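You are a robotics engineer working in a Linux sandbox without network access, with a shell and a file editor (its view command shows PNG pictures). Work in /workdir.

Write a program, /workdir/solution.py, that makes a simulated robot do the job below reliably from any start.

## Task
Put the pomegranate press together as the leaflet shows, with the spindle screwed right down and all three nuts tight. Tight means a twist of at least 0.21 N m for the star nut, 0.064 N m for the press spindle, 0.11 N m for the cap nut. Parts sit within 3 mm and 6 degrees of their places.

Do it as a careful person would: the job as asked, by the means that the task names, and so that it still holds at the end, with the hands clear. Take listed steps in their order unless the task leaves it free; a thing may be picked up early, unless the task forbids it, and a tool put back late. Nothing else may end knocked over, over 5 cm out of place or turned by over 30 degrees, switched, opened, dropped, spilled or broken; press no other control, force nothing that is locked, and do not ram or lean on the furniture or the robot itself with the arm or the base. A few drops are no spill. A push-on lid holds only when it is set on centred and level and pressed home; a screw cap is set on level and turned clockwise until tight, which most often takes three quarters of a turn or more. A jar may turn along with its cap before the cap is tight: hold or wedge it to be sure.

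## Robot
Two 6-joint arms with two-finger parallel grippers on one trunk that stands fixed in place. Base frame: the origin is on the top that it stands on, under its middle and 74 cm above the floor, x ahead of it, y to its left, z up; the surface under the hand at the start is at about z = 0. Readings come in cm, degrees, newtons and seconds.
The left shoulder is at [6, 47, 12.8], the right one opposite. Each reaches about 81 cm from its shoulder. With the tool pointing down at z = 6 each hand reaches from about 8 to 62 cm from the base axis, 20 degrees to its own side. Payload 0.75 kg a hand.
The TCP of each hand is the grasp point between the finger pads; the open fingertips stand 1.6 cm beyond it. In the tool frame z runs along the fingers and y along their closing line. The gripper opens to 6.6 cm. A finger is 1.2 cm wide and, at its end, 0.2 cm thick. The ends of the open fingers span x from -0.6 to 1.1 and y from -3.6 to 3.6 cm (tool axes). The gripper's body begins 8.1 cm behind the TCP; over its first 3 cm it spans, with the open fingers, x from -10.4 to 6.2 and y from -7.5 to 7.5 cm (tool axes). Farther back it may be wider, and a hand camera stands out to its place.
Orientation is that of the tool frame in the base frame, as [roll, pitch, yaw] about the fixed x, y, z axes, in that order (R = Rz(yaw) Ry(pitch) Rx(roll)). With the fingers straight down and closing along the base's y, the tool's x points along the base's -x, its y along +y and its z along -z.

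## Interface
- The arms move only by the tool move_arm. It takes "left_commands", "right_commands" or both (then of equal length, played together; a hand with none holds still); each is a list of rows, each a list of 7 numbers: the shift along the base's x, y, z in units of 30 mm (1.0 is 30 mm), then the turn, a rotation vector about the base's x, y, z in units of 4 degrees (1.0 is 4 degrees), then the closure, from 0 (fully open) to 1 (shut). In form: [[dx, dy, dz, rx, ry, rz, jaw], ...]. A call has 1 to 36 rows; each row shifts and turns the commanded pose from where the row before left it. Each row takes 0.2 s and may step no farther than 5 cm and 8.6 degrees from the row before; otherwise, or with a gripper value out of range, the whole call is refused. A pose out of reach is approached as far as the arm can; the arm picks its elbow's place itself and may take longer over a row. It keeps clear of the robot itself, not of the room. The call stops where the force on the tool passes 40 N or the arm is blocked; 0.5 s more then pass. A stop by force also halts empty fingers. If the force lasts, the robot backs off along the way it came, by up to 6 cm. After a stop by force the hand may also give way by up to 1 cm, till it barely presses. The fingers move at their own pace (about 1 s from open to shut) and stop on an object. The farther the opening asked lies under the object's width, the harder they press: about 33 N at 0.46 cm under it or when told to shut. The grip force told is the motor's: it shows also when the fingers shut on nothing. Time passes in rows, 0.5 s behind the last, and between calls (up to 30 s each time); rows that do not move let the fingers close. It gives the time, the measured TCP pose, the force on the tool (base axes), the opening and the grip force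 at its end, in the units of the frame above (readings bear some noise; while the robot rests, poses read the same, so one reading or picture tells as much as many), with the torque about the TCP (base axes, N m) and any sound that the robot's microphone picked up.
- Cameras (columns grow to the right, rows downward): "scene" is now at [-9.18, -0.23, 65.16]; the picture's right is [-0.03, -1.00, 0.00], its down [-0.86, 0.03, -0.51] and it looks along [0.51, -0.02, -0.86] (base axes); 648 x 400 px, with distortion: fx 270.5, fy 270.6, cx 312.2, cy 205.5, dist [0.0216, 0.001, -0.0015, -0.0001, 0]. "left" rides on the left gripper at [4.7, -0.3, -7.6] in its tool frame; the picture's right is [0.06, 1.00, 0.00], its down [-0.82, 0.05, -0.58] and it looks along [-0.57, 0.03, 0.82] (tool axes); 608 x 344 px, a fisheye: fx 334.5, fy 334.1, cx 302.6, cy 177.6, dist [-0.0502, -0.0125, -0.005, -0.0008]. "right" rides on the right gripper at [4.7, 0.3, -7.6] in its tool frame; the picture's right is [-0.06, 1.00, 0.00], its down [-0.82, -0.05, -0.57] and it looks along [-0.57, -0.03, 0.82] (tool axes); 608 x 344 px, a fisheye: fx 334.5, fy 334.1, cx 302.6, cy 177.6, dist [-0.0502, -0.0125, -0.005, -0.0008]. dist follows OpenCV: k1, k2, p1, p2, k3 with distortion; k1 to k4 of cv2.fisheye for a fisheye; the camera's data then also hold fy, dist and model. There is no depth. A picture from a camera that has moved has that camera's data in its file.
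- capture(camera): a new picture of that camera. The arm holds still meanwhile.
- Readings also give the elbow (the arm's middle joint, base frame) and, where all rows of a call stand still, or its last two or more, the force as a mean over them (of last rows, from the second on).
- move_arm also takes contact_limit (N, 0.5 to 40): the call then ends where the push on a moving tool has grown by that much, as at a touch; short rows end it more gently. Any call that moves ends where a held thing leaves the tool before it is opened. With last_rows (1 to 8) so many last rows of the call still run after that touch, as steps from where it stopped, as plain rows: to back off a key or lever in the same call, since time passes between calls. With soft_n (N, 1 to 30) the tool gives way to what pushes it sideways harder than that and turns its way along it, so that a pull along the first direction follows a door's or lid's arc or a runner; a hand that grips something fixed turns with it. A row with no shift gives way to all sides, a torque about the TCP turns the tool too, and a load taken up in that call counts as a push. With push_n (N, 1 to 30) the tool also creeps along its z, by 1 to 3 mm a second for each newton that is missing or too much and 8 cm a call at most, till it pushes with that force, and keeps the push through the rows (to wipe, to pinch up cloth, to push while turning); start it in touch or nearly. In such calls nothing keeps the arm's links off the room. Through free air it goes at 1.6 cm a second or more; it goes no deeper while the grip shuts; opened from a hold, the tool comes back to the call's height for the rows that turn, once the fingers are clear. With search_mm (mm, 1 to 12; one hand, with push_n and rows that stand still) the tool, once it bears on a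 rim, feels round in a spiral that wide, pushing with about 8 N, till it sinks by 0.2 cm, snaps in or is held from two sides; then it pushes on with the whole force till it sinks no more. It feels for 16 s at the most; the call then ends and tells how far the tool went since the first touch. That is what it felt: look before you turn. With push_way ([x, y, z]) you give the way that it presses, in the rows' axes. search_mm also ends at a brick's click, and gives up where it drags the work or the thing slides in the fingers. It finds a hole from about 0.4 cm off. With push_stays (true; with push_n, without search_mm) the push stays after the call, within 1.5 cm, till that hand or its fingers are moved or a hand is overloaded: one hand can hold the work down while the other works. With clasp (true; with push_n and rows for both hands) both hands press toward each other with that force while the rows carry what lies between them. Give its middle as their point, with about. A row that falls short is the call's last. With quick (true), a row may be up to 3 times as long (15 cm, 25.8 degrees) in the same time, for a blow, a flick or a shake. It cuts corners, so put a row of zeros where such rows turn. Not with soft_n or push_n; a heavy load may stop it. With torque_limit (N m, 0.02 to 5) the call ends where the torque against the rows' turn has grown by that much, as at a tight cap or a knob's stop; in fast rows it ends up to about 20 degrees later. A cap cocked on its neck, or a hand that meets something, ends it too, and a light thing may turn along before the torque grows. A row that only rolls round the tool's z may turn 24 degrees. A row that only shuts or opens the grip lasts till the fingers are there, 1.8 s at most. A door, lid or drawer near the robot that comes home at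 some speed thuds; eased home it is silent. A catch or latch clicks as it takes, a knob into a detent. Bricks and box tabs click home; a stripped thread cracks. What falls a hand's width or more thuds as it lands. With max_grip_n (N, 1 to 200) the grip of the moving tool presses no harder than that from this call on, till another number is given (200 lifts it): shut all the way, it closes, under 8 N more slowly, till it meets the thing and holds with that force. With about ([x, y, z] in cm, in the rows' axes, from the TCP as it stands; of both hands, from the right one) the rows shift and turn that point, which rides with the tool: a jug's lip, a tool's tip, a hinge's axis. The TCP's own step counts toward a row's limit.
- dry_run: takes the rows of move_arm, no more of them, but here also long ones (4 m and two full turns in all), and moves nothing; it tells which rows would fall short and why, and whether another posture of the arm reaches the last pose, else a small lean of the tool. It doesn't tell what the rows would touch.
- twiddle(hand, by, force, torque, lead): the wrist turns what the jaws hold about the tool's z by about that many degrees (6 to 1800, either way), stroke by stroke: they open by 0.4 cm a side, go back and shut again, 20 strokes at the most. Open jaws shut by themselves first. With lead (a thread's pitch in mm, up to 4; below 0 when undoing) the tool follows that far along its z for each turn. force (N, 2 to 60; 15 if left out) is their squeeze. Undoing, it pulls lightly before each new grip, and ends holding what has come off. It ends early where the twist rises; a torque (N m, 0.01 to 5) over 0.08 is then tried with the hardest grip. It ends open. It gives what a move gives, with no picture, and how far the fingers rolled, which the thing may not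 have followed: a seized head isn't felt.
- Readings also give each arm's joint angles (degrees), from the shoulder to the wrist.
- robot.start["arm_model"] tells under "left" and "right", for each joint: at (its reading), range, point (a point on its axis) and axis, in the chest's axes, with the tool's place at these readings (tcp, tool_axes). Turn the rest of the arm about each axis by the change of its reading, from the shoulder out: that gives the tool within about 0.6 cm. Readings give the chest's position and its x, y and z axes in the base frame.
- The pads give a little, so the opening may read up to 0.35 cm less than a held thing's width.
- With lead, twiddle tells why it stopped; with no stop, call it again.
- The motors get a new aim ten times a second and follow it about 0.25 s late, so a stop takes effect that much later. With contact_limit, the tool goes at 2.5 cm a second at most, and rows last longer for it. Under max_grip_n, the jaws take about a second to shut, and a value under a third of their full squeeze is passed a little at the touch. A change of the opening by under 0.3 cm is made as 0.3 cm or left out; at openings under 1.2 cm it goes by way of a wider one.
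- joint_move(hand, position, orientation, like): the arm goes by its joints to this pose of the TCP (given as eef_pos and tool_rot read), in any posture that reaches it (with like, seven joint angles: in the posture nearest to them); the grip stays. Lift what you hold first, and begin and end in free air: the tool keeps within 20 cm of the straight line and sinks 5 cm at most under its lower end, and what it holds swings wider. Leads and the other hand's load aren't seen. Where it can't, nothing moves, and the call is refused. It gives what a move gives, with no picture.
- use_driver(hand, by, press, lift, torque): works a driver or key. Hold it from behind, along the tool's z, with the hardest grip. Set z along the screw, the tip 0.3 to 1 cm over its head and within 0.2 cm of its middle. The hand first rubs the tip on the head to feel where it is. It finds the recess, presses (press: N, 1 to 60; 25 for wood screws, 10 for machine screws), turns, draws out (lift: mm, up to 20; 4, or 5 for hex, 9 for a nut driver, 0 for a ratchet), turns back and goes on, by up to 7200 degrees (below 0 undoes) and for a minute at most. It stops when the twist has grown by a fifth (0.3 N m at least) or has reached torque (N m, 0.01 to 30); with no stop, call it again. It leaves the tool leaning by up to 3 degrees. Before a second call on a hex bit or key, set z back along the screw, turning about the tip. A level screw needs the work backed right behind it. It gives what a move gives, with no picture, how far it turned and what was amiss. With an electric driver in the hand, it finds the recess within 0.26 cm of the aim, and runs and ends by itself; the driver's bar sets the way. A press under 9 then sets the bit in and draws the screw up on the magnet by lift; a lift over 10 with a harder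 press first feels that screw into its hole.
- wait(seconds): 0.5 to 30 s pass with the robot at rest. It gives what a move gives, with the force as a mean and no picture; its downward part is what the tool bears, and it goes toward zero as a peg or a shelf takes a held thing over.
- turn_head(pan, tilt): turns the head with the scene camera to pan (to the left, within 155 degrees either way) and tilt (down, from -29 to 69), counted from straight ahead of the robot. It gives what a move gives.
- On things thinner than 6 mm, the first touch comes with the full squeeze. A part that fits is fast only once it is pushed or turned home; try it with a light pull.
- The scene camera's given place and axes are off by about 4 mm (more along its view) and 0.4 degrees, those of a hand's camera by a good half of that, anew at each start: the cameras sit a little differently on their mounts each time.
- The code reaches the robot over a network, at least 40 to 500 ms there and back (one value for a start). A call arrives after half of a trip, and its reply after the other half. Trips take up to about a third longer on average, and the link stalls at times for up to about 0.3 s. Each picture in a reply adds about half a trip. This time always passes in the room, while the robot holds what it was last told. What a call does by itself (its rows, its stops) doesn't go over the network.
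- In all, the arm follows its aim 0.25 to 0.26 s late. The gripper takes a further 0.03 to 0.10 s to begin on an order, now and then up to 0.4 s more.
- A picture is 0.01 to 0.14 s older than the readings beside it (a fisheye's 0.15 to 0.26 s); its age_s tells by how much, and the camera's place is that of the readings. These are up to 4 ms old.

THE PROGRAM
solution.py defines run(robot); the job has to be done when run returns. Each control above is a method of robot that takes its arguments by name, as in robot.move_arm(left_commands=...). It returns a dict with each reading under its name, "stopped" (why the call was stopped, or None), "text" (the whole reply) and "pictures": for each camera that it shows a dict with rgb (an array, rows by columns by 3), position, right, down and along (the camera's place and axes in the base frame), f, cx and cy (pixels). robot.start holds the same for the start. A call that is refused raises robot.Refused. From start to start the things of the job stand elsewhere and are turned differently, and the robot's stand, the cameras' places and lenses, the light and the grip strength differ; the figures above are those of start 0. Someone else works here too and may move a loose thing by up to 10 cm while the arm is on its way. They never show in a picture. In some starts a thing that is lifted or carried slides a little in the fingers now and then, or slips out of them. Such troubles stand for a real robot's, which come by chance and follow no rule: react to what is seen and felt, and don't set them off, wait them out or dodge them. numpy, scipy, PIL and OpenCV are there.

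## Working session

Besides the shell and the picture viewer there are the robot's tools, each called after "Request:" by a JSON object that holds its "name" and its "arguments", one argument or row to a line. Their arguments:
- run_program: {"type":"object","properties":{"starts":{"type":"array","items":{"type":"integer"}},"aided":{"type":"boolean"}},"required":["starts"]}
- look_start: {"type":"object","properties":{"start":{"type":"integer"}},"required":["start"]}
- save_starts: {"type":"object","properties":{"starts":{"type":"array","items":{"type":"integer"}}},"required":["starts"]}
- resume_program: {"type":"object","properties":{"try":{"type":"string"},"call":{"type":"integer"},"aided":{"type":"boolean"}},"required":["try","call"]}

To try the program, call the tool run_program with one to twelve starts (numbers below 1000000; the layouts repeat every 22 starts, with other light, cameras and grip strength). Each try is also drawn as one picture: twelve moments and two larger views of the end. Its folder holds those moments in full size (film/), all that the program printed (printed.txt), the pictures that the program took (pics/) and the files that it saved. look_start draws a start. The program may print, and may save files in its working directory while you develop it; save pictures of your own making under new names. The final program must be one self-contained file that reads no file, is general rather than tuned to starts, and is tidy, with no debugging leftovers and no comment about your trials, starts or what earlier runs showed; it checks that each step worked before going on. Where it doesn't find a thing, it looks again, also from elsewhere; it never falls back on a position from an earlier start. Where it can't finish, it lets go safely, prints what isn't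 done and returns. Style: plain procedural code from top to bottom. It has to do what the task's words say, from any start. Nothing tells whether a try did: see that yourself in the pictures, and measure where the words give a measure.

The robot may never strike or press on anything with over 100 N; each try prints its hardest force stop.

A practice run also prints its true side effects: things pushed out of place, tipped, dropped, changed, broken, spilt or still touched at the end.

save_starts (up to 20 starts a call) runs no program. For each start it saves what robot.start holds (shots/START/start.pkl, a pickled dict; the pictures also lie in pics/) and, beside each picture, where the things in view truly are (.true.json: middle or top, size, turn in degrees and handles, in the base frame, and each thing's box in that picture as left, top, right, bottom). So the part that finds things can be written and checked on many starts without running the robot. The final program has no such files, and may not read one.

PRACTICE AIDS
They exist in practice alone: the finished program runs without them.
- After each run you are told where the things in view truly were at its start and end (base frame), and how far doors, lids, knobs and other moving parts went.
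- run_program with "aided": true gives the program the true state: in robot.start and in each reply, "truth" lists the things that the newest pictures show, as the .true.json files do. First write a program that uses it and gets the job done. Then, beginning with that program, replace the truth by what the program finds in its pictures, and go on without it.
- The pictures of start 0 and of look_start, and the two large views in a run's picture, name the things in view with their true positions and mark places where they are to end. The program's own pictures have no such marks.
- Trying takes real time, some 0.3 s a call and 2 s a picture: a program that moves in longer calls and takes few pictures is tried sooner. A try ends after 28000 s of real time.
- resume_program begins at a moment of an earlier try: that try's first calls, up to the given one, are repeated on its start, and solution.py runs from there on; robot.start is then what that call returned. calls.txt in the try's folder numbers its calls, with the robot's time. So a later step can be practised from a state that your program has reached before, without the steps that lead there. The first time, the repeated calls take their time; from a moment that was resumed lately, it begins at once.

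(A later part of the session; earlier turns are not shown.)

```bash
cd /workdir; cat src/j_take.py src/l_move.py
```

```text
from i_find import *
# ---------------------------------------------------------------- how each part is held and where it goes


def part(width, pinch, grips, seats, entry, turn=15, force=200, opening=2.0, leans=(0, 10, 20, 30, 40, -10, -20),
         lift=1.5, slack=0.0):
    """width: across the fingers; pinch: the point between the pads that does the gripping; grips: (x, y, z, azimuth) on
    the part; seats: its places on the base; entry: the height at which it meets its guide; turn: its symmetry;
    slack: how far over its seat it is let go."""
    return Record(width=width, pinch=np.array(pinch, float), grips=grips, seats=seats, entry=entry, turn=turn,
                  force=force, opening=min(width + opening, FULL_GAP), leans=leans, lift=lift, slack=slack)


def on_rods(z):
    return [(x, 0, z) for x in RODS]


BESIDE_EARS = [(*xy, 1.2, bearing(xy) + side) for xy in circle(4.56, 12)[[1, 5, 7, 11]] for side in (-90, 90)]
SLANTS = (45, 55, 35, 65, 25, -45, -55, -35, -65)
PARTS = {
    "cup": part(4.72, (0.3, 0, 0.5), [(0, 0, 2.9, 0)], [(*CUP_RING, 1.4)], 1.7, force=12),
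    "catcher": part(5.42, (0.3, 0, 0.7), [(0, 0, 1.9, 0)], [(*CUP_RING, 3.65)], 5.4, force=12),
    "pan": part(0.24, (0.4, 0, 1.05), BESIDE_EARS, [(0, 0, 6.2)], ROD_TOP, turn=360, leans=(0, 10, -10, 20)),
    "disc": part(5.44, (0.4, 0, 1.25), [(0, 0, 0.65, 0)], [(0, 0, 6.62)], 7.5, force=20, leans=(0, 8, -8)),
    "basket": part(0.23, (0.3, 0, 0.5), [(0, 2.95, 4.6, 0), (0, -2.95, 4.6, 0)], [(0, 0, 6.62)], 7.85),
    "plunger": part(1.6, (0.3, 0, 0.5), [(0, 0, 5.0, 0)], [(0, 0, 7.82)], 12.15, force=20),
    "tube": part(1.6, (0.3, 0, 0.5), [(0, 0, 5.2, 0), (0, 0, 7.5, 0)], on_rods(6.62), ROD_TOP, lift=3.5),
    "bar": part(3.18, (0.3, 0, 0.7), [(x, 0, 1.3, 0) for x in (0, -3, 3)], [(0, 0, 15.72)], ROD_TOP, turn=180),
    "washer": part(1.6, (0.45, 0, 1.3), [(0, 0, 0.1, 0)], on_rods(17.5), ROD_TOP, opening=1.2, slack=1.1),
    "star": part(3.0, (0.2, 0, 0.9), [(0, 0, 1.15, 90)], on_rods(17.7), ROD_TOP, turn=60, force=20, opening=1.6,
                 leans=(0, 10, -10, 20), slack=0.9),
    "spindle": part(2.6, (0.3, 0, 0.9), [(0, 0, 5.0, 0)], [(0, 0, 13.8)], 17.5, opening=1.4, leans=SLANTS, lift=3.5,
                    slack=1.5),
    "grip": part(5.6, (0.3, 0, 1.25), [(0, 0, 0.65, 0)], [(0, 0, 19.8)], 22.0, turn=30, force=20, leans=(0, 8, -8)),
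    "cap": part(2.2, (0.3, 0, 1.15), [(0, 0, 0.85, 0)], [(0, 0, 21.0)], 22.0, leans=(0, 10, -10), slack=0.65),
    "lying tube": part(1.6, (0.3, 0, 1.15), [(0, 0, 5.2, 0)], on_rods(6.62), ROD_TOP, leans=SLANTS, lift=2.5),
}
BY_THE_SHAFT = part(1.13, (0.4, 0, 1.15), [(0, 0, z, 0) for z in (2.6, 1.9, 1.2)], [], 0, opening=1.0, lift=2.5)
HOVER = 1.8


def set_goal(thing):
    """Chooses how the part is to be held and where it goes, by how it stands now."""
    thing.lying = tilt_of(world(thing)) > 45 or thing.kind == "spindle"
    thing.spec = PARTS.get("lying " * thing.lying + thing.kind, PARTS[thing.kind])
    thing.seat = thing.spec.seats[thing.number]
    thing.depth = thing.spec.entry - thing.seat[2]


# ---------------------------------------------------------------- taking parts up


def grasp_pose(spec, grip, lean):
    """The tool's pose in the part's axes."""
    return tool_pose(grip[:3], grip[3], lean) @ pose(-spec.pinch)


def ease(arm, room, poses, floor=0.0):
    """How comfortable a set of tool poses is: below zero if one of them is blocked or out of reach."""
    if poses[0][2, 2] > -0.3 or apply(poses[0], room.hand[:, :3])[:, 2].min() < floor + 0.22:
        return -9.0
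    angles = [motor_angles(arm, T) for T in poses]
    if not all(within_limits(q, 1.5) for q in angles):
        return -9.0
    slack = min(np.minimum(q - JOINT_LOW, JOINT_HIGH - q).min() for q in angles)
    gap = min(clearance(room, T) for T in poses)
    return gap + 0.1 if gap < 0.3 else min(gap, 1.5) + min(slack, 15) / 15 + 0.5 - max(abs(q[3]) for q in angles) / 180


def best_of(choices):
    return max(choices, key=lambda choice: choice[0], default=(-9, None))


def room_for(job, arm, thing, spec):
    """The surroundings of the open hand at a part. The fingers may reach into the pan once that is on the base."""
    pan = job.things["pan"]
    return surroundings(job, arm, [thing] + [pan] * pan.done, spec.opening, load=False)


def pick_choices(job, arm, thing, spec, grasp, place):
    """The tool's poses that take the part from this place with this grasp. Those that have failed count less."""
    room, floor = room_for(job, arm, thing, spec), min(apply(place, thing.shape.corners)[:, 2].min(), 0)
    choices = []
    for turn in range(0, 360, spec.turn):
        T = place @ spin(turn) @ grasp
        failures = sum(norm(as_six(inv(T) @ failed) / (3, 3, 3, 25, 25, 40)) < 1 for failed in thing.failed)
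        choices.append((ease(arm, room, [T, raised(T, 3), raised(T, 6)], floor) * 0.5 ** failures, T))
    return choices


def seat_choices(job, arm, thing, grasp):
    """The tool's poses that have the part on its seat with this grasp."""
    room = room_for(job, arm, thing, thing.spec)
    heights = np.linspace(1, thing.depth + HOVER, 4)
    turns = range(0, 360, thing.spec.turn if is_keyed(thing) else 15)
    poses = [thing.holder.T @ pose(thing.seat) @ spin(turn) @ grasp for turn in turns]
    return [(ease(arm, room, [raised(T, h) for h in heights]), T) for T in poses]


def choose_grasp(job, arm, thing, place):
    """The tool's pose that takes the part from this place so that it can be put on its seat."""
    spec, choices = thing.spec, []
    for rank, lean in enumerate(spec.leans):
        for order, grip in enumerate(spec.grips):
            grasp = grasp_pose(spec, grip, lean)
            score, T = best_of(pick_choices(job, arm, thing, spec, grasp, place))
            if score > 0:
                score = min(score, best_of(seat_choices(job, arm, thing, grasp))[0])
                choices.append((score * 0.9 ** rank * 0.99 ** order, T))
        if best_of(choices)[0] > 3 * 0.9 ** (rank + 1):
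            break
    return best_of(choices)


def neighbours(job, thing):
    centre = world(thing)[:3, 3]
    return [other for other in job.things.values() if other is not thing and other.seen
            and norm(world(other)[:3, 3] - centre) < 25]


def measure_loose(job, arm, thing, radius, turns=(0,)):
    """Fits a loose part to a new picture; it counts as lost if it isn't there."""
    view, others = hand_view(job, arm), neighbours(job, thing)
    match, T = match_on_table(view, thing, thing.T, others, radius, turns)
    colour = colour_match(view, thing.kind, T, others, job.edge)
    print('  look', round(match, 2), round(colour, 2), (T - thing.T)[:3, 3], round(wrap(yaw_of(T) - yaw_of(thing.T))))  #DBG
    if match < (LOOKS[thing.kind].sure if radius > 1 else 0.12) or match * colour < 0.03:
        raise lose_sight(thing)
    thing.T, thing.measured = T, True


def look_closely(job, arm, thing, T):
    """Measures the part from a pose like the one that is to take it."""
    set_gap(job, arm, FULL_GAP)
    if is_lying_spindle(thing):
        return measure_spindle(job, arm, thing)
    size = np.ptp(apply(thing.T, thing.shape.corners), axis=0).max()
    bring_camera(job, arm, middle_of(thing.shape, thing.T), 13 + 0.5 * size, T @ nod(max(0, 125 - tilt_of(T @ arm.mount))))
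    if tilt_of(thing.T) > 20:
        turns = (-10, -5, 0, 5, 10, 173, 180, 187)
    else:
        turns = (0,) if thing.kind in ROUND else ANY_TURN.get(thing.kind, (-10, -5, 0, 5, 10))
    measure_loose(job, arm, thing, 2.8, turns)


def take(job, arm, thing, spec, T):
    """Looks at the part, grips it with the tool at about this pose, and lifts it."""
    grasp = inv(thing.T) @ T
    look_closely(job, arm, thing, T)
    score, T = best_of([(score - 0.02 * norm(rotvec(other @ inv(T))), other)
                        for score, other in pick_choices(job, arm, thing, spec, grasp, thing.T) if score > -0.1])
    if T is None:
        raise Trouble(f"the {thing.name} can't be taken that way")
    thing.failed.append(T)
    grasp, before = inv(thing.T) @ T, thing.T
    set_gap(job, arm, spec.opening)
    top = apply(thing.T, thing.shape.corners)[:, 2].max()
    above = raised(T, max(top + 2.6 - T[2, 3], 2))
    approach(job, arm, above)
    settle(job, arm, above, tolerance=0.2)
    measure_loose(job, arm, thing, 0.8)
    T = raised(thing.T @ grasp, (before - thing.T)[2, 3] / 2)
    slide(job, arm, T, 0.5)
    settle(job, arm, T, spec.pinch, 0.12)
    measure_loose(job, arm, thing, 0.4)
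    print('  at grasp', (inv(hand_pose(arm)) @ thing.T - inv(grasp))[:3, 3], miss(arm, T))  #DBG
    if norm(miss(arm, T, spec.pinch)[:3]) > 0.6:
        raise Trouble(f"the hand does not get to the {thing.name}")
    pinch(job, arm, thing, spec, grasp)
    thing.failed.pop()
    thing.not_at.clear()
    rise(job, arm, spec.lift)


def close_on(job, arm, thing, spec, force):
    """Shuts the fingers, and makes sure that they have the part between them."""
    set_gap(job, arm, 0, force)
    if not max(spec.width - 0.37, 0.1) < arm.gap < spec.width + 0.35:
        set_gap(job, arm, spec.opening)
        raise Trouble(f"the fingers did not close on the {thing.name}")


def pinch(job, arm, thing, spec, grasp):
    """Takes hold of the part, which draws it into the middle between the fingers."""
    held = inv(hand_pose(arm)) @ world(thing)
    held[1, 3] -= apply(held @ grasp, spec.pinch)[1]
    close_on(job, arm, thing, spec, spec.force)
    print('  gap', arm.gap, job.reply[arm.side + '_finger_force'])  #DBG
    thing.parent, thing.racked, thing.measured = frame(pose(spec.pinch), parent=arm.hand), False, False
    thing.T = pose(-spec.pinch) @ held
    arm.load, arm.load_gap = thing, arm.gap
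from k_put import *
# ---------------------------------------------------------------- moving things on the table


def free_places(job, things, places, margin):
    """Those of the places (moves of the things) that keep this far from all else, with the room that is left."""
    others = [other for other in job.things.values() if other.seen and not any(other is thing for thing in things)
              and not any(other is arm.load for arm in job.arms.values())]
    posts = np.array(ROBOT_POSTS + job.clutter + [post for other in others for post in posts_of(other)])
    own = np.array([post for thing in things for post in posts_of(thing)])
    found = []
    for move in places:
        xy = apply(move, own[:, :3] * (1, 1, 0))[:, :2]
        gap = (norm(xy[:, None] - posts[:, :2]) - posts[:, 2] - own[:, 2:3]).min()
        gap = min(gap, (xy[:, 1] - own[:, 2]).min() - job.edge)
        if gap > margin:
            found.append((gap, move))
    return found


def table_places(job, thing, arms):
    """Free places on the table for the part, those that suit these arms best first."""
    rest = LOOKS[thing.kind].rest if thing.lying else np.eye(4)
    model = frame(rest, shape=thing.shape)
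    turns = range(0, 360, 30) if thing.lying or is_keyed(thing) else (0,)
    moves = [flat(x, y, 0, turn) for x in np.arange(10, 46, 1.5) for y in np.arange(-48, 19, 1.5) for turn in turns]
    strain = lambda T: max(abs(norm((T[:3, 3] - SHOULDER[arm.side])[:2]) - 36) - 3 * (arm.side == "left") for arm in arms)
    thing.seen = False
    places = free_places(job, [model], [move for move in moves if strain(move) < 30], 1.0)
    thing.seen = True
    places = [move @ rest for gap, move in sorted(places, key=lambda place: strain(place[1]) - 2.5 * min(place[0], 4))]
    return places[:12] + places[12:300:7]


def put_choice(job, arm, thing, grasp, place):
    """The best way to stand the part at a place with this grasp: (ease, the part's pose)."""
    room = surroundings(job, arm, [thing], thing.spec.opening, load=False)
    poses = [place @ spin(turn) for turn in range(0, 360, 360 if is_keyed(thing) else 15 if thing.lying else 30)]
    return best_of([(ease(arm, room, [raised(T @ grasp, h) for h in (0, 3, 7)]), T) for T in poses])


def choose_handover(job, giver, thing, spec):
    """A pose for the giver to take the part, and a place on the table from which the right arm can put it on."""
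    taker = job.arms["right"]
    leans = (90, -90, 70, -70, 110, -110, 130, -130, 50, -50) if thing.lying else (0, 10, 20, -10, 30, -20, 40, -30)
    picks = [(*best_of(pick_choices(job, giver, thing, spec, grasp_pose(spec, grip, lean), thing.T)), rank)
             for rank, lean in enumerate(leans) for grip in spec.grips]
    picks = sorted([(score * 0.9 ** rank, T) for score, T, rank in picks if score > 0], key=lambda pick: -pick[0])[:12]
    choices = []
    for place in table_places(job, thing, [giver, taker]) if picks else []:
        ways = [(min(score, put), T, there) for score, T in picks
                for put, there in [put_choice(job, giver, thing, inv(thing.T) @ T, place)]]
        score, T, there = best_of(ways)
        if score > 0:
            choices.append((min(score, choose_grasp(job, taker, thing, there)[0]), (spec, T, there)))
            if choices[-1][0] > 2.2 - 0.05 * len(choices):
                break
    return best_of(choices)


def set_down(job, arm, place):
    """Stands the held part on the table at this pose and lets go of it."""
    thing = arm.load
    travel(job, arm, raised(place @ inv(in_hand(arm)), 4))
    measure_held(job, arm, hand_view(job, arm), 0.6)
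    goal = place @ inv(in_hand(arm))
    settle(job, arm, raised(goal, 1.2), tolerance=0.3)
    slide(job, arm, raised(goal, -0.35), 0.3, free=False)
    relax(job, arm)
    thing.T, thing.parent, arm.load = shifted(place, (world(thing) - place)[:3, 3] * (1, 1, 0)), None, None
    set_gap(job, arm, thing.spec.opening)
    rise(job, arm, 3)


def base_strain(T):
    """By how much a base at T is too far off for the right arm to screw its parts on."""
    away = norm(apply(T, [(RODS[0], 0, 0), (RODS[1], 0, 0), (0, 0, 0)])[:, :2] - SHOULDER["right"][:2])
    return (away - (51.5, 51.5, 48.5)).max()


def towed(T, rod, pull):
    """The pose of a base at T once it is drawn by a rod. It swings round behind that rod like a trailer."""
    for step in [pull / 6] * 6:
        hitch = apply(T, (rod, 0, 0))
        lever = hitch - apply(T, (0, -2.5, 0))
        turn = np.degrees(np.cross(lever, step)[2] / (lever @ lever + 56))
        T = pose(hitch + step) @ spin(turn) @ pose(-hitch) @ T
    return T


def choose_drag(job, arm):
    """A rod, a pose for the tool on it, and a pull that brings the base within easy reach."""
    base, drags = job.things["base"], []
    for rod, pull in itertools.product(RODS, lattice((-10, 4), (-10, 4), (0, 0), 1)):
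        goal = towed(base.T, rod, pull)
        if base_strain(goal) < -0.7:
            for gap, move in free_places(job, with_parts(job, base), [goal @ inv(base.T)], 0.3):
                drags.append((norm((goal - base.T)[:3, 3]) + abs(yaw_of(move)) / 6 - min(gap, 2.5), rod, pull, move))
    room, far = surroundings(job, arm, gap=2.6), surroundings(job, arm, with_parts(job, base), 2.6)
    for _, rod, pull, move in sorted(drags, key=lambda drag: drag[0])[:25]:
        choices = []
        for (z, lean), azimuth in itertools.product(((9.5, 35), (9.5, -35), (11, 20), (13, 0)), range(0, 360, 15)):
            T = base.T @ grasp_pose(PARTS["tube"], (rod, 0, z, azimuth), lean)
            score = ease(arm, room, [raised(T, h) for h in (0, 4, 22 - z)])
            if score > 0 and ease(arm, far, [shifted(T, pull)]) > 0 and clearance(room, inv(move) @ shifted(T, pull)) > 0.3:
                choices.append((score + abs(T[:3, 1] @ unit(pull)) - 0.2 * z, T))
        if choices:
            return rod, best_of(choices)[1], pull
    raise Trouble("the base can't be brought within reach")


def draw_base_near(job, arm):
    """Slides the base by one of its rods where it stands too far off."""
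    base = job.things["base"]
    for _ in range(3):
        if base_strain(base.T) < 0:
            return
        rod, T, pull = choose_drag(job, arm)
        grasp = inv(base.T) @ T
        set_gap(job, arm, 2.6)
        travel(job, arm, raised(T, 22 - T[2, 3]))
        measure_base(job, arm, hand_view(job, arm), 0.7)
        T = base.T @ grasp
        slide(job, arm, T, 0.6)
        settle(job, arm, T, tolerance=0.15)
        set_gap(job, arm, 0)
        slide(job, arm, shifted(T, pull + 0.5 * unit(pull)), 0.2)
        relax(job, arm)
        print('  dragged', rod, pull, as_six(base.T)[[0, 1, 5]], end=' ')  #DBG
        base.T = towed(base.T, rod, (hand_pose(arm) - T)[:3, 3] * (1, 1, 0))
        set_gap(job, arm, 2.6)
        rise(job, arm, 22 - T[2, 3])
        print(as_six(base.T)[[0, 1, 5]], end=' ')  #DBG
        match = follow_base(job, hand_view(job, arm), 2.5, range(-20, 21, 4))
        print(round(match, 2), as_six(base.T)[[0, 1, 5]], base_strain(base.T))  #DBG
        if match < 0.25:
            raise Trouble("the base is not where it was drawn")
```

```bash
cd /workdir; cat src/m_run.py src/h_look.py src/c_arm.py
```

```text
from l_move import *
# ---------------------------------------------------------------- the job

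STEPS = ["cup", "catcher", "pan", "disc", "basket", "plunger", "tube 1", "tube 2", "bar", "washer 1", "washer 2",
         "star 1", "star 2", "spindle", "grip", "cap"]


def new_thing(name, holder):
    kind = name.split()[0]
    thing = frame(flat(100, 0), shape=SHAPES[kind])
    vars(thing).update(name=name, kind=kind, number=int(name.endswith("2")), holder=holder, seen=False, measured=False,
                       racked=kind in ("tube", "washer"), not_at=[], failed=[], done=False)
    return thing


def new_job(robot):
    base = new_thing("base", None)
    things = {"base": base, **{name: new_thing(name, base) for name in ["leaflet", "rack"] + STEPS}}
    return Record(robot=robot, reply=robot.start, arms={side: new_arm(robot.start, side) for side in SHOULDER},
                  things=things, clutter=[(35, 0, 70, ROD_TOP)], head_shift=np.zeros(3), edge=0.0, wall=66.0)


def look_round(job):
    """Takes both arms out of the way and finds what is on the table."""
    for arm in job.arms.values():
        park(job, arm)
    for pan in (-30, 20, 0):
        if pan == 0 or not all(job.things[kind].seen for kind in LARGE):
            view = head_view(job, pan)
            survey(job, view)
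    print('  survey', job.scores, [name for name, thing in job.things.items() if not thing.seen])  #DBG
    return view


def get_ready(job):
    """Finds everything, and calibrates the right arm and the head's camera on the base."""
    base, right = job.things["base"], job.arms["right"]
    for arm in job.arms.values():
        if not arm.aim_known:
            regain_aim(job, arm)
        park(job, arm)
    view = head_view(job)
    survey(job, view)
    if not all(job.things[kind].seen for kind in ("base", "leaflet", "rack")):
        view = look_round(job)
    if not base.seen:
        raise Trouble("the base is not to be seen")
    print('  survey', job.scores, [name for name, thing in job.things.items() if not thing.seen])  #DBG
    calibrate_mount(job, right)
    before = base.T
    calibrate_arm(job, right, base, 7)
    shift = (base.T - before)[:3, 3] * (1, 1, 0)
    if norm(shift) < 2.5:
        job.head_shift += shift
        for other in [view.camera] + [thing for thing in job.things.values() if thing is not base and thing.seen]:
            other.T = shifted(other.T, shift)
    sweep(job, [job.things[name] for name in STEPS], 5)
    map_clutter(job, view)


def find(job, thing):
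    """Looks for a part that has not been seen yet, or was not where it had been."""
    if thing.kind != "spindle":
        look_round(job)
    sweep(job, [thing], 20)
    if not thing.seen:
        thing.not_at.clear()
        raise Trouble(f"the {thing.name} is not to be found")
    look_round(job)


def move_aside(job, thing, score):
    """Takes the part to a place on the table where the right hand gets a better hold of it, if there is one."""
    right, left = job.arms["right"], job.arms["left"]
    park(job, right)
    giver = left if thing.T[1, 3] > -10 else right
    if not giver.calibrated:
        calibrate_mount(job, giver)
        calibrate_arm(job, giver, thing, 5)
    holds = [thing.spec] + [BY_THE_SHAFT] * (thing.kind == "spindle")
    better, way = best_of([choose_handover(job, giver, thing, spec) for spec in holds])
    print('  handover', giver.side, round(better, 2), way and (way[0].width, way[2][:2, 3]))  #DBG
    if better > max(score, 0):
        spec, T, place = way
        take(job, giver, thing, spec, T)
        set_down(job, giver, place)
        park(job, left)


def fetch(job, arm, thing):
    """Gets the part into the hand, so that it can be put on its seat."""
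    if not thing.seen:
        find(job, thing)
    set_goal(thing)
    job.clutter = [post for post in job.clutter if norm(post[:2] - middle_of(thing.shape, thing.T)[:2]) > 5]
    score, T = choose_grasp(job, arm, thing, thing.T)
    print('  grasp', round(score, 2))  #DBG
    if score < 0.6:
        move_aside(job, thing, score)
        score, T = choose_grasp(job, arm, thing, thing.T)
    if score <= 0:
        raise Trouble(f"the {thing.name} can't be taken")
    take(job, arm, thing, thing.spec, T)


def fit_part(job, thing):
    """Goes on with a part from wherever it is now: on the table, in the hand or on its seat."""
    arm = job.arms["right"]
    if is_loose(thing):
        if thing.name == "tube 1":
            draw_base_near(job, arm)
        fetch(job, arm, thing)
    if arm.load is thing:
        put_on(job, arm)
    check_seated(job, arm, thing)
    if thing.kind in THREADS:
        screw_down(job, arm, thing)
    thing.done = True


def free_hands(job):
    """Stands whatever is still held on the table, and takes the hands away."""
    for arm in job.arms.values():
        if arm.load is not None:
            rise(job, arm, 3)
            for place in table_places(job, arm.load, [arm]):
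                score, place = put_choice(job, arm, arm.load, inv(in_hand(arm)), place)
                if score > 1:
                    set_down(job, arm, place)
                    break
        elif arm.jaw == 1:
            set_gap(job, arm, min(arm.gap + 1.2, FULL_GAP))
        park(job, arm)


def keep_trying(job, step, *arguments):
    """Does a step, and after trouble begins it afresh. False if it does not work."""
    for attempt in range(8):
        try:
            if attempt:
                free_hands(job)
                look_round(job)
            step(job, *arguments)
            return True
        except Trouble as trouble:
            print(f"Trouble: {trouble}.")
    return False


def run(robot):
    job = new_job(robot)
    if keep_trying(job, get_ready):
        mark(job, 'ready')  #DBG
        for name in STEPS:
            if not keep_trying(job, fit_part, job.things[name]):
                break
            mark(job, name)  #DBG
    keep_trying(job, free_hands)
    left_over = [name for name in STEPS if not job.things[name].done]
    print("Not fitted: " + ", ".join(left_over) + "." if left_over else "The press is put together.")
from g_move import *
from scipy.optimize import least_squares
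# ---------------------------------------------------------------- measuring with the hand cameras

FINGER_OUTLINE = np.array([(-3.3, 0.88, -7.2), (-0.1, 0, 1.66), (0.9, 0, 1.7), (0.85, 0.25, 1.62), (1.76, 2.15, -2.85),
                           (2.54, 2.0, -4.29), (2.54, 2.6, -4.29), (3.2, 3.0, -5.6), (2.0, 5.0, -8.1), (0, 3, -9.5)])


def finger_shape(sign):
    shape = new_shape()
    for a, b, count in (((1.0, -0.009, 1.699), (-0.133, -0.02, 1.686), 6), ((-0.133, -0.02, 1.686), (-2.572, 0.661, -5), 24),
                        ((0.881, 0.323, 1.5), (1.682, 2.027, -2.5), 20), ((2.559, 1.6, -4.332), (2.559, 2.2, -4.332), 4)):
        add_line(shape, np.multiply(a, (1, sign, 1)), np.multiply(b, (1, sign, 1)), count)
    return shape


def finger_mask(lens, mount, gap):
    mask = np.zeros(lens.size[::-1], np.uint8)
    outline = np.linspace(FINGER_OUTLINE, np.roll(FINGER_OUTLINE, -1, 0), 8, endpoint=False, axis=1).reshape(-1, 3)
    for sign in (-1, 1):
        pixels = project(lens, apply(inv(mount), (outline + (0, gap / 2, 0)) * (1, sign, 1)))
        cv2.fillPoly(mask, [np.round(pixels * 8).astype(np.int32)], 1, shift=3)
    return cv2.dilate(mask, np.ones((5, 5), np.uint8)).astype(np.float32)


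def hand_view(job, arm):
    picture = job.robot.capture(camera=arm.side)["pictures"][arm.side]
    q = inverse(arm.side, camera_pose(picture) @ inv(arm.told_mount))
    arm.q = arm.q if q is None else q
    arm.hand.T = hand_pose(arm)
    view = make_view(picture, frame(arm.hand.T @ arm.mount))
    view.mask = finger_mask(view.lens, arm.mount, arm.gap)
    return view


def looking_at(arm, point, distance, azimuth, lean=0.0, bank=0.0):
    """The tool pose that shows the point between the fingers."""
    T = tool_pose((0, 0, 0), azimuth, lean) @ pose(R=rot((bank, 0, 0)))
    return shifted(T, point - apply(T @ arm.mount, (0, 0, distance)))


def bring_camera(job, arm, point, distance, like):
    """Travels to a free pose, turned much like the given one, from which the hand's camera shows the point."""
    room, across = surroundings(job, arm), unit(np.cross(point - SHOULDER[arm.side], UP))
    changes = itertools.product((0, -30, 30, -70, 70, -120, 120, 180), (0, 12, -12, 25, -25, 40), (0, 3, 7, 12))
    for turn, lean, farther in sorted(changes, key=lambda change: np.abs(change) @ (0.1, 0.25, 0.7)):
        T = pose(R=rot(across * lean)) @ spin(turn) @ like
        T = shifted(T, point - apply(T @ arm.mount, (0, -1.5, distance + farther)))
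        if within_limits(motor_angles(arm, T), 2) and tilt_of(T @ arm.mount) > 115 and clearance(room, T, 2) > 2 and plan(arm, room, T):
            return travel(job, arm, T)
    raise Trouble("the camera can't be brought over a place")


def calibrate_mount(job, arm):
    """Finds where the camera really sits from the edges of the fingers at several openings."""
    camera = frame(arm.told_mount, (0.17, 0.17, 0.3, 0.17, 0.17, 0.17))
    sights = []
    for gap in (3.0, 4.8, FULL_GAP):
        set_gap(job, arm, gap)
        relax(job, arm)
        view = make_view(job.robot.capture(camera=arm.side)["pictures"][arm.side], camera)
        sights.append((view, [frame(pose((0, sign * arm.gap / 2, 0)), shape=finger_shape(sign)) for sign in (-1, 1)], []))
    fit(sights, (25, 14, 8, 4, 2))
    arm.mount = camera.T


def shift_scores(view, edges, reach):
    """For each shift of the edges in the picture, how well they then lie on edges that run the same way."""
    if not hasattr(view, "slopes"):
        clear = 1 if view.mask is None else 1 - view.mask[..., None]
        soft = 10 * view.light ** (0.5 / GAMMA)
        view.slopes = [cv2.Sobel(soft, -1, dx, 1 - dx) / 8 * clear for dx in (1, 0)]
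    gx, gy = (cv2.copyMakeBorder(g, *[reach] * 4, cv2.BORDER_CONSTANT) for g in view.slopes)
    some = slice(None, None, len(edges.index) // 130 + 1)
    scores = []
    for (x, y), (a, b) in zip(np.round(edges.pixels[some]).astype(int), edges.normals[some]):
        X, Y = (g[y:y + 2 * reach + 1, x:x + 2 * reach + 1] for g in (gx, gy))
        strength = np.maximum(norm(X * a + Y * b) - norm(X * b - Y * a), 0)
        scores.append(strength / (strength + 6))
    return cv2.GaussianBlur(np.mean(scores, 0), (0, 0), 1.2)


def search(view, body, bodies, solids, radius, turns=(0,)):
    """Moves the frame that carries the bodies to where their edges match best, and refines it. Gives the match."""
    start, camera = body.T, world(view.camera)
    guesses = []
    for turn in turns:
        body.T = start @ spin(turn)
        found = [visible_edges(view, other, bodies + solids) for other in bodies]
        edges = Record(**{key: np.concatenate([getattr(e, key) for e in found]) for key in ("index", "pixels", "normals")})
        if len(edges.index) < 10:
            continue
        middle = np.vstack([apply(world(e.body), e.points) for e in found]).mean(0)
        reach = int(min(radius * view.lens.f[0] / norm(middle - camera[:3, 3]), 60)) + 2
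        scores = shift_scores(view, edges, reach)
        rows, columns = np.nonzero(scores == cv2.dilate(scores, np.ones((5, 5))))
        for k in np.argsort(-scores[rows, columns])[:3]:
            ray = camera[:3, :3] @ pixel_rays(view.lens, pixels_of(view, middle) + (columns[k] - reach, rows[k] - reach))[0]
            sight = middle - camera[:3, 3]
            shift = ray * (sight[2] / ray[2] if unit(sight)[2] < -0.5 else norm(sight)) - sight
            above = np.eye(4) if body.parent is None else world(body.parent)
            guesses.append((scores[rows[k], columns[k]], inv(above) @ shifted(world(body), shift)))
    guesses.sort(key=lambda guess: -guess[0])
    best = 0.0, start, None
    for score, T in guesses[:4]:
        if score > 0.7 * guesses[0][0]:
            body.T = T
            fit([(view, bodies, solids)], (6, 3, 2))
            best = max(best, (agreement(view, bodies, solids), body.T, body.covariance), key=lambda found: found[0])
    _, body.T, body.covariance = best
    return best[0]


def solve_errors(arm, mark, sightings):
    """Joint offsets and gains, and the mark's place, that explain all sightings of it. Gives each one's misfit."""
    first = mark.T

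    def misfits(x):
        arm.errors, mark.T = x[:12], first @ flat(x[12], x[13], 0, x[14])
        return np.array([weight @ as_six(inv(true_pose(arm, q) @ seen) @ mark.T) for q, seen, weight in sightings])

    spread = np.r_[0.7, 0.7, 0.7, 2, 2.5, 4, np.full(6, 0.8), 1, 1, 3]
    x = least_squares(lambda x: np.r_[misfits(x).ravel(), x / spread], np.zeros(15), loss="soft_l1", f_scale=1.5).x
    return norm(misfits(x))


def calibrate_arm(job, arm, mark, count):
    """Looks at a thing from well spread postures to learn how the tool's true pose differs from the read one."""
    set_gap(job, arm, FULL_GAP)
    room = surroundings(job, arm)
    large = mark.kind == "base"
    centre = apply(mark.T, (0, -2, 4) if large else (0, 0, 1))
    toward = bearing(centre - SHOULDER[arm.side])
    poses = [looking_at(arm, centre, distance, toward + azimuth, lean, bank) for distance in ((26, 32) if large else (21, 26))
             for azimuth in range(-120, 121, 30) for lean in (-10, 10, 30, 45) for bank in (-12, 12)]
    poses = [(motor_angles(arm, T), T) for T in poses]
    poses = [(q, T) for q, T in poses if within_limits(q, 4) and abs(q[3]) < 50 and clearance(room, T, 3) > 4]
    sightings, visited = [], [arm.q]
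    for _ in range(2 * count):
        if not poses or len(sightings) >= count:
            break
        spread = [min(norm((q - v) * (2, 2, 1, 2, 1, 0.5)) for v in visited) for q, _ in poses]
        q, T = poses.pop(int(np.argmax(spread)))
        try:
            travel(job, arm, T)
        except Trouble:
            continue
        visited.append(q)
        view = hand_view(job, arm)
        mark.T = flat(*mark.T[:2, 3], 0, yaw_of(mark.T))
        seen = frame(mark.T, (2, 2, 1, 3, 3, 6), shape=mark.shape)
        carried = [frame(thing.T, parent=seen, shape=thing.shape) for thing in job.things.values() if thing.parent is mark]
        first = len(sightings) < 2
        if search(view, seen, [seen] + carried, [], 4.5 if first else 2, range(-12, 13, 4) if first else (-2, 2)) > 0.3:
            doubt = 2 * seen.covariance + np.diag(np.square([0.1, 0.1, 0.1, 0.25, 0.25, 0.35]))
            sightings.append((arm.q, inv(arm.hand.T) @ seen.T, np.linalg.cholesky(np.linalg.inv(doubt)).T))
            misfits = solve_errors(arm, mark, sightings)
    if len(sightings) < 3 or np.median(misfits) > 5:
        raise Trouble(f"the {mark.kind} was not seen well enough to calibrate the {arm.side} arm")
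    arm.calibrated = True
    print('  calibrated', arm.side, misfits, arm.errors)  #DBG
from a_geo import *
# ---------------------------------------------------------------- arm geometry

UPPER_ARM, FOREARM, WRIST_TO_TCP, CRANK = 30.594, 30.0, 19.97, 11.25
SHOULDER = {"left": np.array([6.0, 47.0, 12.8]), "right": np.array([6.0, -47.0, 12.8])}
JOINT_LOW = np.array([-165.0, -98, 5, -120, 6, -170])
JOINT_HIGH = np.array([165.0, 66, 172, 120, 123.5, 170])
JOINT_MIDDLE = np.array([0.0, 0, 90, 0, 85, 0])


def nod(degrees):
    c, s = np.cos(np.radians(degrees)), np.sin(np.radians(degrees))
    return np.array([[c, 0, s, 0], [0, 1, 0, 0], [-s, 0, c, 0], [0, 0, 0, 1.0]])


def arm_links(side, q):
    """Frames of the upper arm, the forearm and the tool."""
    upper = pose(SHOULDER[side]) @ spin(q[0]) @ nod(q[1] + CRANK)
    fore = upper @ pose(UP * UPPER_ARM) @ nod(q[2] - CRANK)
    return upper, fore, fore @ pose(UP * FOREARM) @ spin(q[3]) @ nod(q[4]) @ spin(q[5]) @ pose(UP * WRIST_TO_TCP)


def forward(side, q):
    return arm_links(side, q)[2]


def inverse(side, T):
    """Joint angles with the elbow up, or None where the wrist does not reach."""
    wrist = T[:3, 3] - T[:3, 2] * WRIST_TO_TCP - SHOULDER[side]
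    cosine = (wrist @ wrist - UPPER_ARM ** 2 - FOREARM ** 2) / (2 * UPPER_ARM * FOREARM)
    if abs(cosine) > 1:
        return None
    bend = np.arccos(cosine)
    rise = np.arctan2(norm(wrist[:2]), wrist[2]) - np.arctan2(FOREARM * np.sin(bend), UPPER_ARM + FOREARM * cosine)
    waist, rise, bend = bearing(wrist), np.degrees(rise), np.degrees(bend)
    M = (spin(waist) @ nod(rise + bend)).T @ T
    return np.array([waist, rise - CRANK, bend + CRANK, bearing(M[:2, 2]), tilt_of(M), bearing((-M[2, 0], M[2, 1]))])


def within_limits(q, margin=0.0):
    return q is not None and bool(np.all(q > JOINT_LOW + margin) and np.all(q < JOINT_HIGH - margin))


def true_pose(arm, q):
    """Where the tool really is at these motor angles."""
    return forward(arm.side, q + arm.errors[:6] + arm.errors[6:] * (q - JOINT_MIDDLE) / 100)


def hand_pose(arm):
    return true_pose(arm, arm.q)


def motor_angles(arm, T):
    q = inverse(arm.side, T)
    if q is None:
        return None
    return JOINT_MIDDLE + (q - arm.errors[:6] - JOINT_MIDDLE) / (1 + arm.errors[6:] / 100)


def tool_pose(point, azimuth, lean=0.0):
    """Fingers down, camera facing the azimuth; a lean swings the fingertips that way."""
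    return flat(*point, azimuth) @ nod(180 - lean)


def read_pose(reply, side):
    return pose(reply[side + "_eef_pos"], Rotation.from_euler("xyz", reply[side + "_tool_rot"], degrees=True).as_matrix())
```

```bash
cd /workdir; cat src/e_parts.py src/x_tail.py
```

```text
from b_solid import *
# ---------------------------------------------------------------- the parts of the press (cm, each standing on z = 0)

RODS, ROD_TOP, THREAD_END = (-6.8, 6.8), 19.0, 17.3
CUP_RING = (0.0, -8.4)
PEGS, RIDGES = (-10.5, -5.5), (5.3, 9.9)
RACK_PLACES = {"tube": [(x, 0, 0.8) for x in PEGS], "washer": [(x, 0, 1.57) for x in RIDGES], "spindle": [(0, 0, 0.8)]}
LEAFLET = np.array([15.2, 21.25, 26.3])


def rounded(corners, radius, bend=4, between=10):
    corners = np.array(corners, float)
    arcs = []
    for before, corner, after in zip(np.roll(corners, 1, 0), corners, np.roll(corners, -1, 0)):
        u, v = unit(before - corner), unit(after - corner)
        half = np.arccos(u @ v) / 2
        centre = corner + unit(u + v) * radius / np.sin(half)
        ends = corner + np.array([u, v]) * radius / np.tan(half) - centre
        arcs.append(centre + unit(np.linspace(*ends, bend)) * radius)
    return np.vstack([np.r_[a, np.linspace(a[-1], b[0], between + 2)[1:-1]] for a, b in zip(arcs, arcs[1:] + arcs[:1])])


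def lobed(inner, outer, lobes, count):
    wave = (1 - np.cos(lobes * np.arange(count) * 2 * np.pi / count)) / 2
    return circle(inner + (outer - inner) * wave, count)


def turned(profile, rings, sides=()):
    """A round part from its profile, its sharp rims (radius, z, points) and its walls (r0, z0, r1, z1, points)."""
    shape = new_shape()
    add_lathe(shape, profile)
    for radius, z, count in rings:
        add_ring(shape, radius, z, count=count)
    for *wall, count in sides:
        add_side(shape, *wall, count=count)
    shape.posts = [(0, 0, max(r for r, _ in profile), max(z for _, z in profile))]
    return shape


def base_shape():
    shape = turned([(3.4, 1.4), (2.5, 2.2), (2.5, 5.2), (3.2, 6.1), (3.2, 6.2), (0, 6.2)], [(3.2, 6.2, 48)])
    outline = rounded([(8.96, 5.1), (-8.96, 5.1), (-8.96, -3.98), (-3.58, -11.91), (3.58, -11.91), (8.96, -3.98)], 2.0)
    add_hull(shape, [(*xy, z) for xy in outline * 0.985 for z in (0, 1.28)])
    add_loop(shape, outline, 1.345)
    add_ring(shape, 2.6, 1.7, CUP_RING)
    shape.posts += [(0, -7.5, 5, 1.7)] + [(x, y, 5, 1.4) for x in (-4.6, 4.6) for y in (-3, 1.2)]
    for x in RODS:
        add_lathe(shape, [(1.3, 1.4), (1, 2.4), (1, 6.2), (0.39, 6.2), (0.39, 18.8), (0.27, ROD_TOP), (0, ROD_TOP)], (x, 0))
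        add_ring(shape, 1, 6.21, (x, 0), 20)
        add_ring(shape, 0.27, ROD_TOP, (x, 0), 10)
        add_side(shape, 1, 2.7, 1, 6, (x, 0), 6)
        add_side(shape, 0.395, 6.5, 0.395, 17.2, (x, 0), 24)
        add_side(shape, 0.4, 17.5, 0.4, 18.7, (x, 0), 6)
        shape.posts += [(x, 0, 1, 6.2), (x, 0, 0.4, ROD_TOP)]
    return shape


def pan_shape():
    shape = turned([(0, 0), (4.68, 0), (4.68, 1.6), (4.44, 1.6), (4.42, 0.42), (0.28, 0.42), (0.28, 1.25), (0, 1.25)],
                   [(4.68, 1.6, 64), (4.44, 1.6, 64), (4.32, 0.42, 48), (4.68, 0, 48), (0.18, 1.28, 8)],
                   [(4.68, 0, 4.68, 1.6, 4), (0.28, 0.42, 0.28, 1.1, 3)])
    for x in RODS:
        side = np.sign(x)
        add_block(shape, (4.55 * side, 8.2 * side), (-1.28, 1.28), (0, 0.42), (10, 8))
        add_ring(shape, 0.47, 0.42, (x, 0), 20)
        add_block(shape, (0.53 * side, 0.74 * side), (-4.7, -7.75), (0, 1.16), (0, 10))
        shape.posts.append((x, 0, 1.7, 0.45))
    shape.posts += [(0, -5.5, 1, 1.2), (0, -7, 1, 1.2)]
    return shape


def bar_shape():
    shape = new_shape()
    add_block(shape, (-8.2, 8.2), (-1.6, 1.6), (0, 1.8), (60, 14), foot=True)
    for x, radius in ((RODS[0], 0.475), (0, 0.68), (RODS[1], 0.475)):
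        add_ring(shape, radius, 1.8, (x, 0), 24)
    shape.posts = [(x, 0, 1.8, 1.8) for x in np.linspace(-6.8, 6.8, 9)]
    return shape


def rack_shape():
    shape = turned([(1.29, 0.8), (1.29, 3), (0.62, 3), (0.62, 0.8)], [(1.29, 3, 32), (0.62, 3, 20), (1.29, 0.8, 24)],
                   [(1.29, 0.8, 1.29, 3, 5)])
    add_block(shape, (-12.48, 11.48), (-2.99, 2.99), (0, 0.78), (36, 10), foot=True)
    for x in RIDGES:
        add_block(shape, (x - 0.36, x + 0.36), (-2.48, 2.48), (0.78, 1.57), (2, 10))
        shape.posts += [(x, y, 0.4, 1.6) for y in np.linspace(-2.2, 2.2, 7)]
    shape.posts += [(x, 0, 0.5, 3.6) for x in PEGS]
    shape.posts += [(x, y, 1.55, 0.78) for x in np.linspace(-11, 10, 12) for y in (-1.5, 1.5)]
    return shape


def star_shape():
    shape = turned([(0.89, 0), (0.89, 0.7), (1.27, 0.7), (1.27, 1.59), (1.0, 1.72), (0, 1.8)], [(0.89, 0, 20)])
    for z in (0.7, 1.59):
        add_loop(shape, lobed(1.3, 1.6, 6, 48), z)
    for angle in (30, 90, 150):
        add_hull(shape, apply(spin(angle), box((-1.52, 1.52), (-0.2, 0.2), (0.7, 1.57))))
    shape.posts = [(0, 0, 1.6, 1.8)]
    return shape


def square_edges(shape, half, z, count):
    corners = [(half, half, z), (-half, half, z), (-half, -half, z), (half, -half, z)]
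    for a, b in zip(corners, corners[1:] + corners[:1]):
        add_line(shape, a, b, count)


def grip_shape():
    shape = turned([(2.6, 0), (2.69, 0.16), (2.69, 0.96), (2.56, 1.2), (0, 1.2)], [])
    for z in (0.16, 0.96):
        add_loop(shape, lobed(2.88, 2.715, 12, 96), z)
    square_edges(shape, 0.4, 1.2, 8)
    shape.posts = [(0, 0, 2.88, 1.2)]
    return shape


def spindle_shape():
    shape = turned([(0, 0), (0.33, 0), (0.56, 0.7), (0.56, 4), (1.31, 4), (1.31, 5.94), (0.3, 6), (0.3, 8.1), (0, 8.2)],
                   [(0.33, 0, 10), (1.31, 4, 32), (1.31, 5.94, 32), (0.2, 8.2, 14)],
                   [(0.33, 0, 0.52, 0.7, 3), (0.56, 0.8, 0.56, 4, 10), (1.31, 4, 1.31, 5.94, 8), (0.3, 7.2, 0.3, 8, 5)])
    add_hull(shape, box((-0.38, 0.38), (-0.38, 0.38), (6, 7.2)))
    for z in (6, 7.2):
        square_edges(shape, 0.38, z, 3)
    for x, y, _ in box((-0.38, 0.38), (-0.38, 0.38), (0,)):
        add_line(shape, (x, y, 6), (x, y, 7.2), 5)
    shape.posts = [(0, 0, 1.3, 6), (0, 0, 0.5, 8.2)]
    return shape


def leaflet_shape():
    """The leaflet leans back from its lower edge."""
    shape = new_shape()
    corners = [(0, -LEAFLET[1], 0), (0, LEAFLET[1], 0), LEAFLET, LEAFLET * (1, -1, 1)]
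    add_hull(shape, corners + [LEAFLET * (1, 1, 0), LEAFLET * (1, -1, 0)])
    for a, b in zip(corners, corners[1:] + corners[:1]):
        add_line(shape, a, b, 25)
    shape.posts = [(x, y, 3, 0.5) for x in (3, 8, 13) for y in np.linspace(-18.5, 18.5, 11)]
    return shape


SHAPES = {
    "leaflet": leaflet_shape(),
    "base": base_shape(),
    "rack": rack_shape(),
    "cup": turned([(0, 0), (2.39, 0), (2.39, 4), (2.13, 4), (2.08, 0.38), (0, 0.38)],
                  [(2.39, 4, 48), (2.13, 4, 48), (2.39, 0.05, 48), (2.03, 0.38, 32)], [(2.39, 0.3, 2.39, 3.7, 8)]),
    "catcher": turned([(0, 0), (1.7, 0), (1.9, 1.8), (2.71, 1.8), (2.71, 2), (1.82, 2), (1.52, 0.28), (0, 0.28)],
                      [(2.71, 2, 48), (1.82, 2, 48), (1.52, 0.28, 32)]),
    "pan": pan_shape(),
    "disc": turned([(0, 0), (2.72, 0), (2.72, 1.0), (2.6, 1.2), (0, 1.2)], [(2.72, 1.1, 64), (0.31, 1.2, 20), (2.7, 0, 32)]),
    "basket": turned([(3.095, 0), (3.095, 5.5), (2.865, 5.5), (2.865, 0)],
                     [(3.095, 5.5, 64), (2.865, 5.5, 64), (3.095, 0, 48), (2.865, 0, 48)], [(3.095, 0.3, 3.095, 5.2, 12)]),
    "plunger": turned([(0, 0), (2.72, 0), (2.72, 0.45), (0.8, 0.45), (0.8, 5.8), (0, 5.8)],
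                      [(2.72, 0, 48), (2.72, 0.45, 48), (0.8, 5.8, 24)], [(0.8, 0.45, 0.8, 5.8, 12)]),
    "tube": turned([(0.8, 0), (0.8, 9.1), (0.47, 9.1)], [(0.8, 9.1, 28), (0.47, 9.1, 18), (0.8, 0, 20)],
                   [(0.8, 0, 0.8, 9.1, 20)]),
    "bar": bar_shape(),
    "washer": turned([(0.44, 0), (0.8, 0), (0.8, 0.18), (0.44, 0.18)], [(0.8, 0.18, 28), (0.44, 0.18, 18), (0.8, 0, 28)]),
    "star": star_shape(),
    "spindle": spindle_shape(),
    "grip": grip_shape(),
    "cap": turned([(1.1, 0), (1.1, 1.3), (0.6, 1.65), (0, 1.8)], [(1.1, 0, 32), (1.1, 1.3, 32)], [(1.1, 0, 1.1, 1.3, 4)]),
}
ROUND = ("cup", "catcher", "disc", "basket", "plunger", "tube", "washer", "cap")
SHAPES["plunger"].posts = [(0, 0, 2.75, 0.5), (0, 0, 0.8, 5.8)]
import pickle, os, sys, time, numpy as np
np.set_printoptions(precision=2,suppress=True,linewidth=250)
np.set_printoptions(legacy='1.25')
NAMES={'press base':'base','juice cup':'cup','seed catcher':'catcher','juice pan':'pan','drain disc':'disc','press basket':'basket','press plunger':'plunger','spacer tube':'tube','crossbar':'bar','washer':'washer','star nut':'star','press spindle':'spindle','hand grip':'grip','cap nut':'cap'}
def truth_pose(o):
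    k=NAMES[o['name']]; c=np.array(o['centre']); T=flat(*c,o['yaw'])@pose(R=rot((o['tilt'],0,0)))
    return T@pose((0,{'base':3.4,'pan':1.58}.get(k,0),-o['size'][2]/2))
def truth_things(truth):
    out={}
    for o in truth or []:
        if o['name'] in NAMES:
            k=NAMES[o['name']]; n=k
            if k in('tube','washer','star'): n=k+(' 2' if k+' 1' in out else ' 1')
            out[n]=truth_pose(o)
    return out
class Spy:
    "records calls and pictures"
    def __init__(s,robot): s.r=robot; s.start=robot.start; s.Refused=robot.Refused; s.log=[]; s.n=0; s.last=robot.start; s.truth=robot.start.get('truth'); s.known=truth_things(s.truth); s.job=None; os.makedirs('shots',exist_ok=True)
    def __getattr__(s,name):
        def call(**kw):
            r=getattr(s.r,name)(**kw)
            if 'time' in r and 'left_eef_pos' in r: s.last=r
            for c,p in (r.get('pictures') or {}).items():
                s.truth=r.get('truth'); s.known.update(truth_things(s.truth)); p=dict(p); p['rgb']=cv2.imencode('.jpg',p['rgb'],[1,97,cv2.IMWRITE_JPEG_SAMPLING_FACTOR,0x111111])[1]
                pickle.dump(dict(cam=c,pic=p,truth=r.get('truth'),call=len(s.log)+1,job=frozen(s.job),state={k:v for k,v in s.last.items() if k not in('pictures','text','truth')}),open(f'shots/{s.n:03d}.pkl','wb')); s.n+=1; SHOT[0]=s.n-1
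            s.log.append((name,kw,{k:v for k,v in r.items() if k not in('pictures','truth')}))
            extra=[l for l in r.get('text','').split('\n') if any(w in l for w in ('sound','heard','thud','crack','click'))] if name!='capture' else []
            if (r.get('stopped') and 'torque_limit' not in kw) or extra: print('  !!',len(s.log),name,r.get('stopped'),extra)
            return r
        return call
    def save(s,**extra): pickle.dump(dict(log=s.log,**extra),open('data.pkl','wb'))
SHOT=[0]
def frozen(job):
    if job is None: return None
    r,rep=job.robot,job.reply; job.robot=None; job.reply={k:v for k,v in rep.items() if k not in('pictures','truth')}
    for t in job.things.values(): t.shape=None
    b=pickle.dumps(job); job.robot,job.reply=r,rep
    for t in job.things.values(): t.shape=SHAPES[t.kind]
    return b
def thaw(b,robot=None):
    job=pickle.loads(b); job.robot=robot; vars(job).setdefault('wall',68.)
    for t in job.things.values():
        t.shape=SHAPES[t.kind]
        vars(t).setdefault('failed',[]); vars(t).setdefault('measured',False); t.holder=job.things['base']
        if hasattr(t,'spec'): t.spec=PARTS.get('lying '*t.lying+t.kind,PARTS[t.kind])
    if robot is not None: robot.job=job
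    return job
def mark(job,name):
    open(f'state_{name}.pkl','wb').write(frozen(job)); print(f'== {name} call {len(job.robot.log)} shot {SHOT[0]} t={job.reply.get("time")}',flush=True)
def restore(robot,run,name): return thaw(open(f'/workdir/runs/{run}/state_{name}.pkl','rb').read(),robot)

_search=search
def draw(view,bodies,solids,tag):
    if not view.lens.fisheye: return
    im=cv2.resize((255*(view.rgb[:,:,::-1]/255.)**.75).astype(np.uint8),None,fx=1.5,fy=1.5,interpolation=cv2.INTER_CUBIC) if not hasattr(view,'im') else view.im
    for b in bodies:
        e=visible_edges(view,b,list(bodies)+list(solids))
        if not len(e.index): continue
        find_edges(e,2); w=edge_errors(e,1.0)[2]
        for p,ww in zip(e.pixels,w): cv2.circle(im,tuple(np.round(((p+.5)*1.5-.5)*16).astype(int)),16,(0,255,0) if ww>.15 else (255,0,255),-1,cv2.LINE_AA,4)
    if not hasattr(view,'im'): view.no=SHOT[0]; view.tag=''
    view.im=im; view.tag+=tag+' '; o=im[::-1,::-1].copy(); cv2.putText(o,f'{view.no} {view.tag}',(4,16),0,.6,(0,255,255),1)
    os.makedirs('fits',exist_ok=True); cv2.imwrite(f'fits/{view.no:03d}.jpg',o,[1,85])
def search(view,body,bodies,solids,*a,**k):
    m=_search(view,body,bodies,solids,*a,**k); draw(view,bodies,solids,f"{getattr(bodies[0],'name','')} {m:.2f}"); return m
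def nearest_true(job,th):
    T=truth_things(job.robot.truth); B=job.robot.known.get('base'); est=inv(job.things['base'].T)@world(th)
    c=[inv(B)@P for n,P in T.items() if n.split()[0]==th.kind and B is not None]
    return (min(c,key=lambda P:norm(P[:3,3]-est[:3,3])) if c else None),est
def truly(job,th):
    P,est=nearest_true(job,th); B=job.robot.known.get('base')
    return '' if P is None else f'| true {P[:3,3]} tilt {tilt_of(P):.0f} yaw {yaw_of(P):.0f} base {as_six(B)[[0,1,5]].round(1)}'
def debug_truth(job,arm):
    th=arm.load; P,est=nearest_true(job,th)
    if P is not None:
        mid=(0,0,th.shape.corners[:,2].max()/2)
        print('  est-true (mid)',apply(est,mid)-apply(P,mid),'tilt',round(tilt_of(est),1),round(tilt_of(P),1),'yaw',round(wrap(yaw_of(est)-yaw_of(P),180),1) if is_keyed(th) else '')
_new_job=new_job; _run=run
def new_job(robot):
    job=_new_job(robot)
    if isinstance(robot,Spy): robot.job=job
    return job
def logged(f,robot):
    "runs f with prints going to log.txt; only a digest is printed"
    import io,contextlib,traceback
    robot=Spy(robot)
    with open('log.txt','w',buffering=1) as out, contextlib.redirect_stdout(out):
        try: f(robot)
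        except Exception: print('CRASH',traceback.format_exc()[-900:])
    robot.save(); L=open('log.txt').read().split('\n'); last=[l for l in L if l.startswith('==')][-1:]
    print(last,[l[:70] for l in L if l.startswith(('Trouble','CRASH','Not','The'))][:8])
def run(robot): logged(_run,robot)
```

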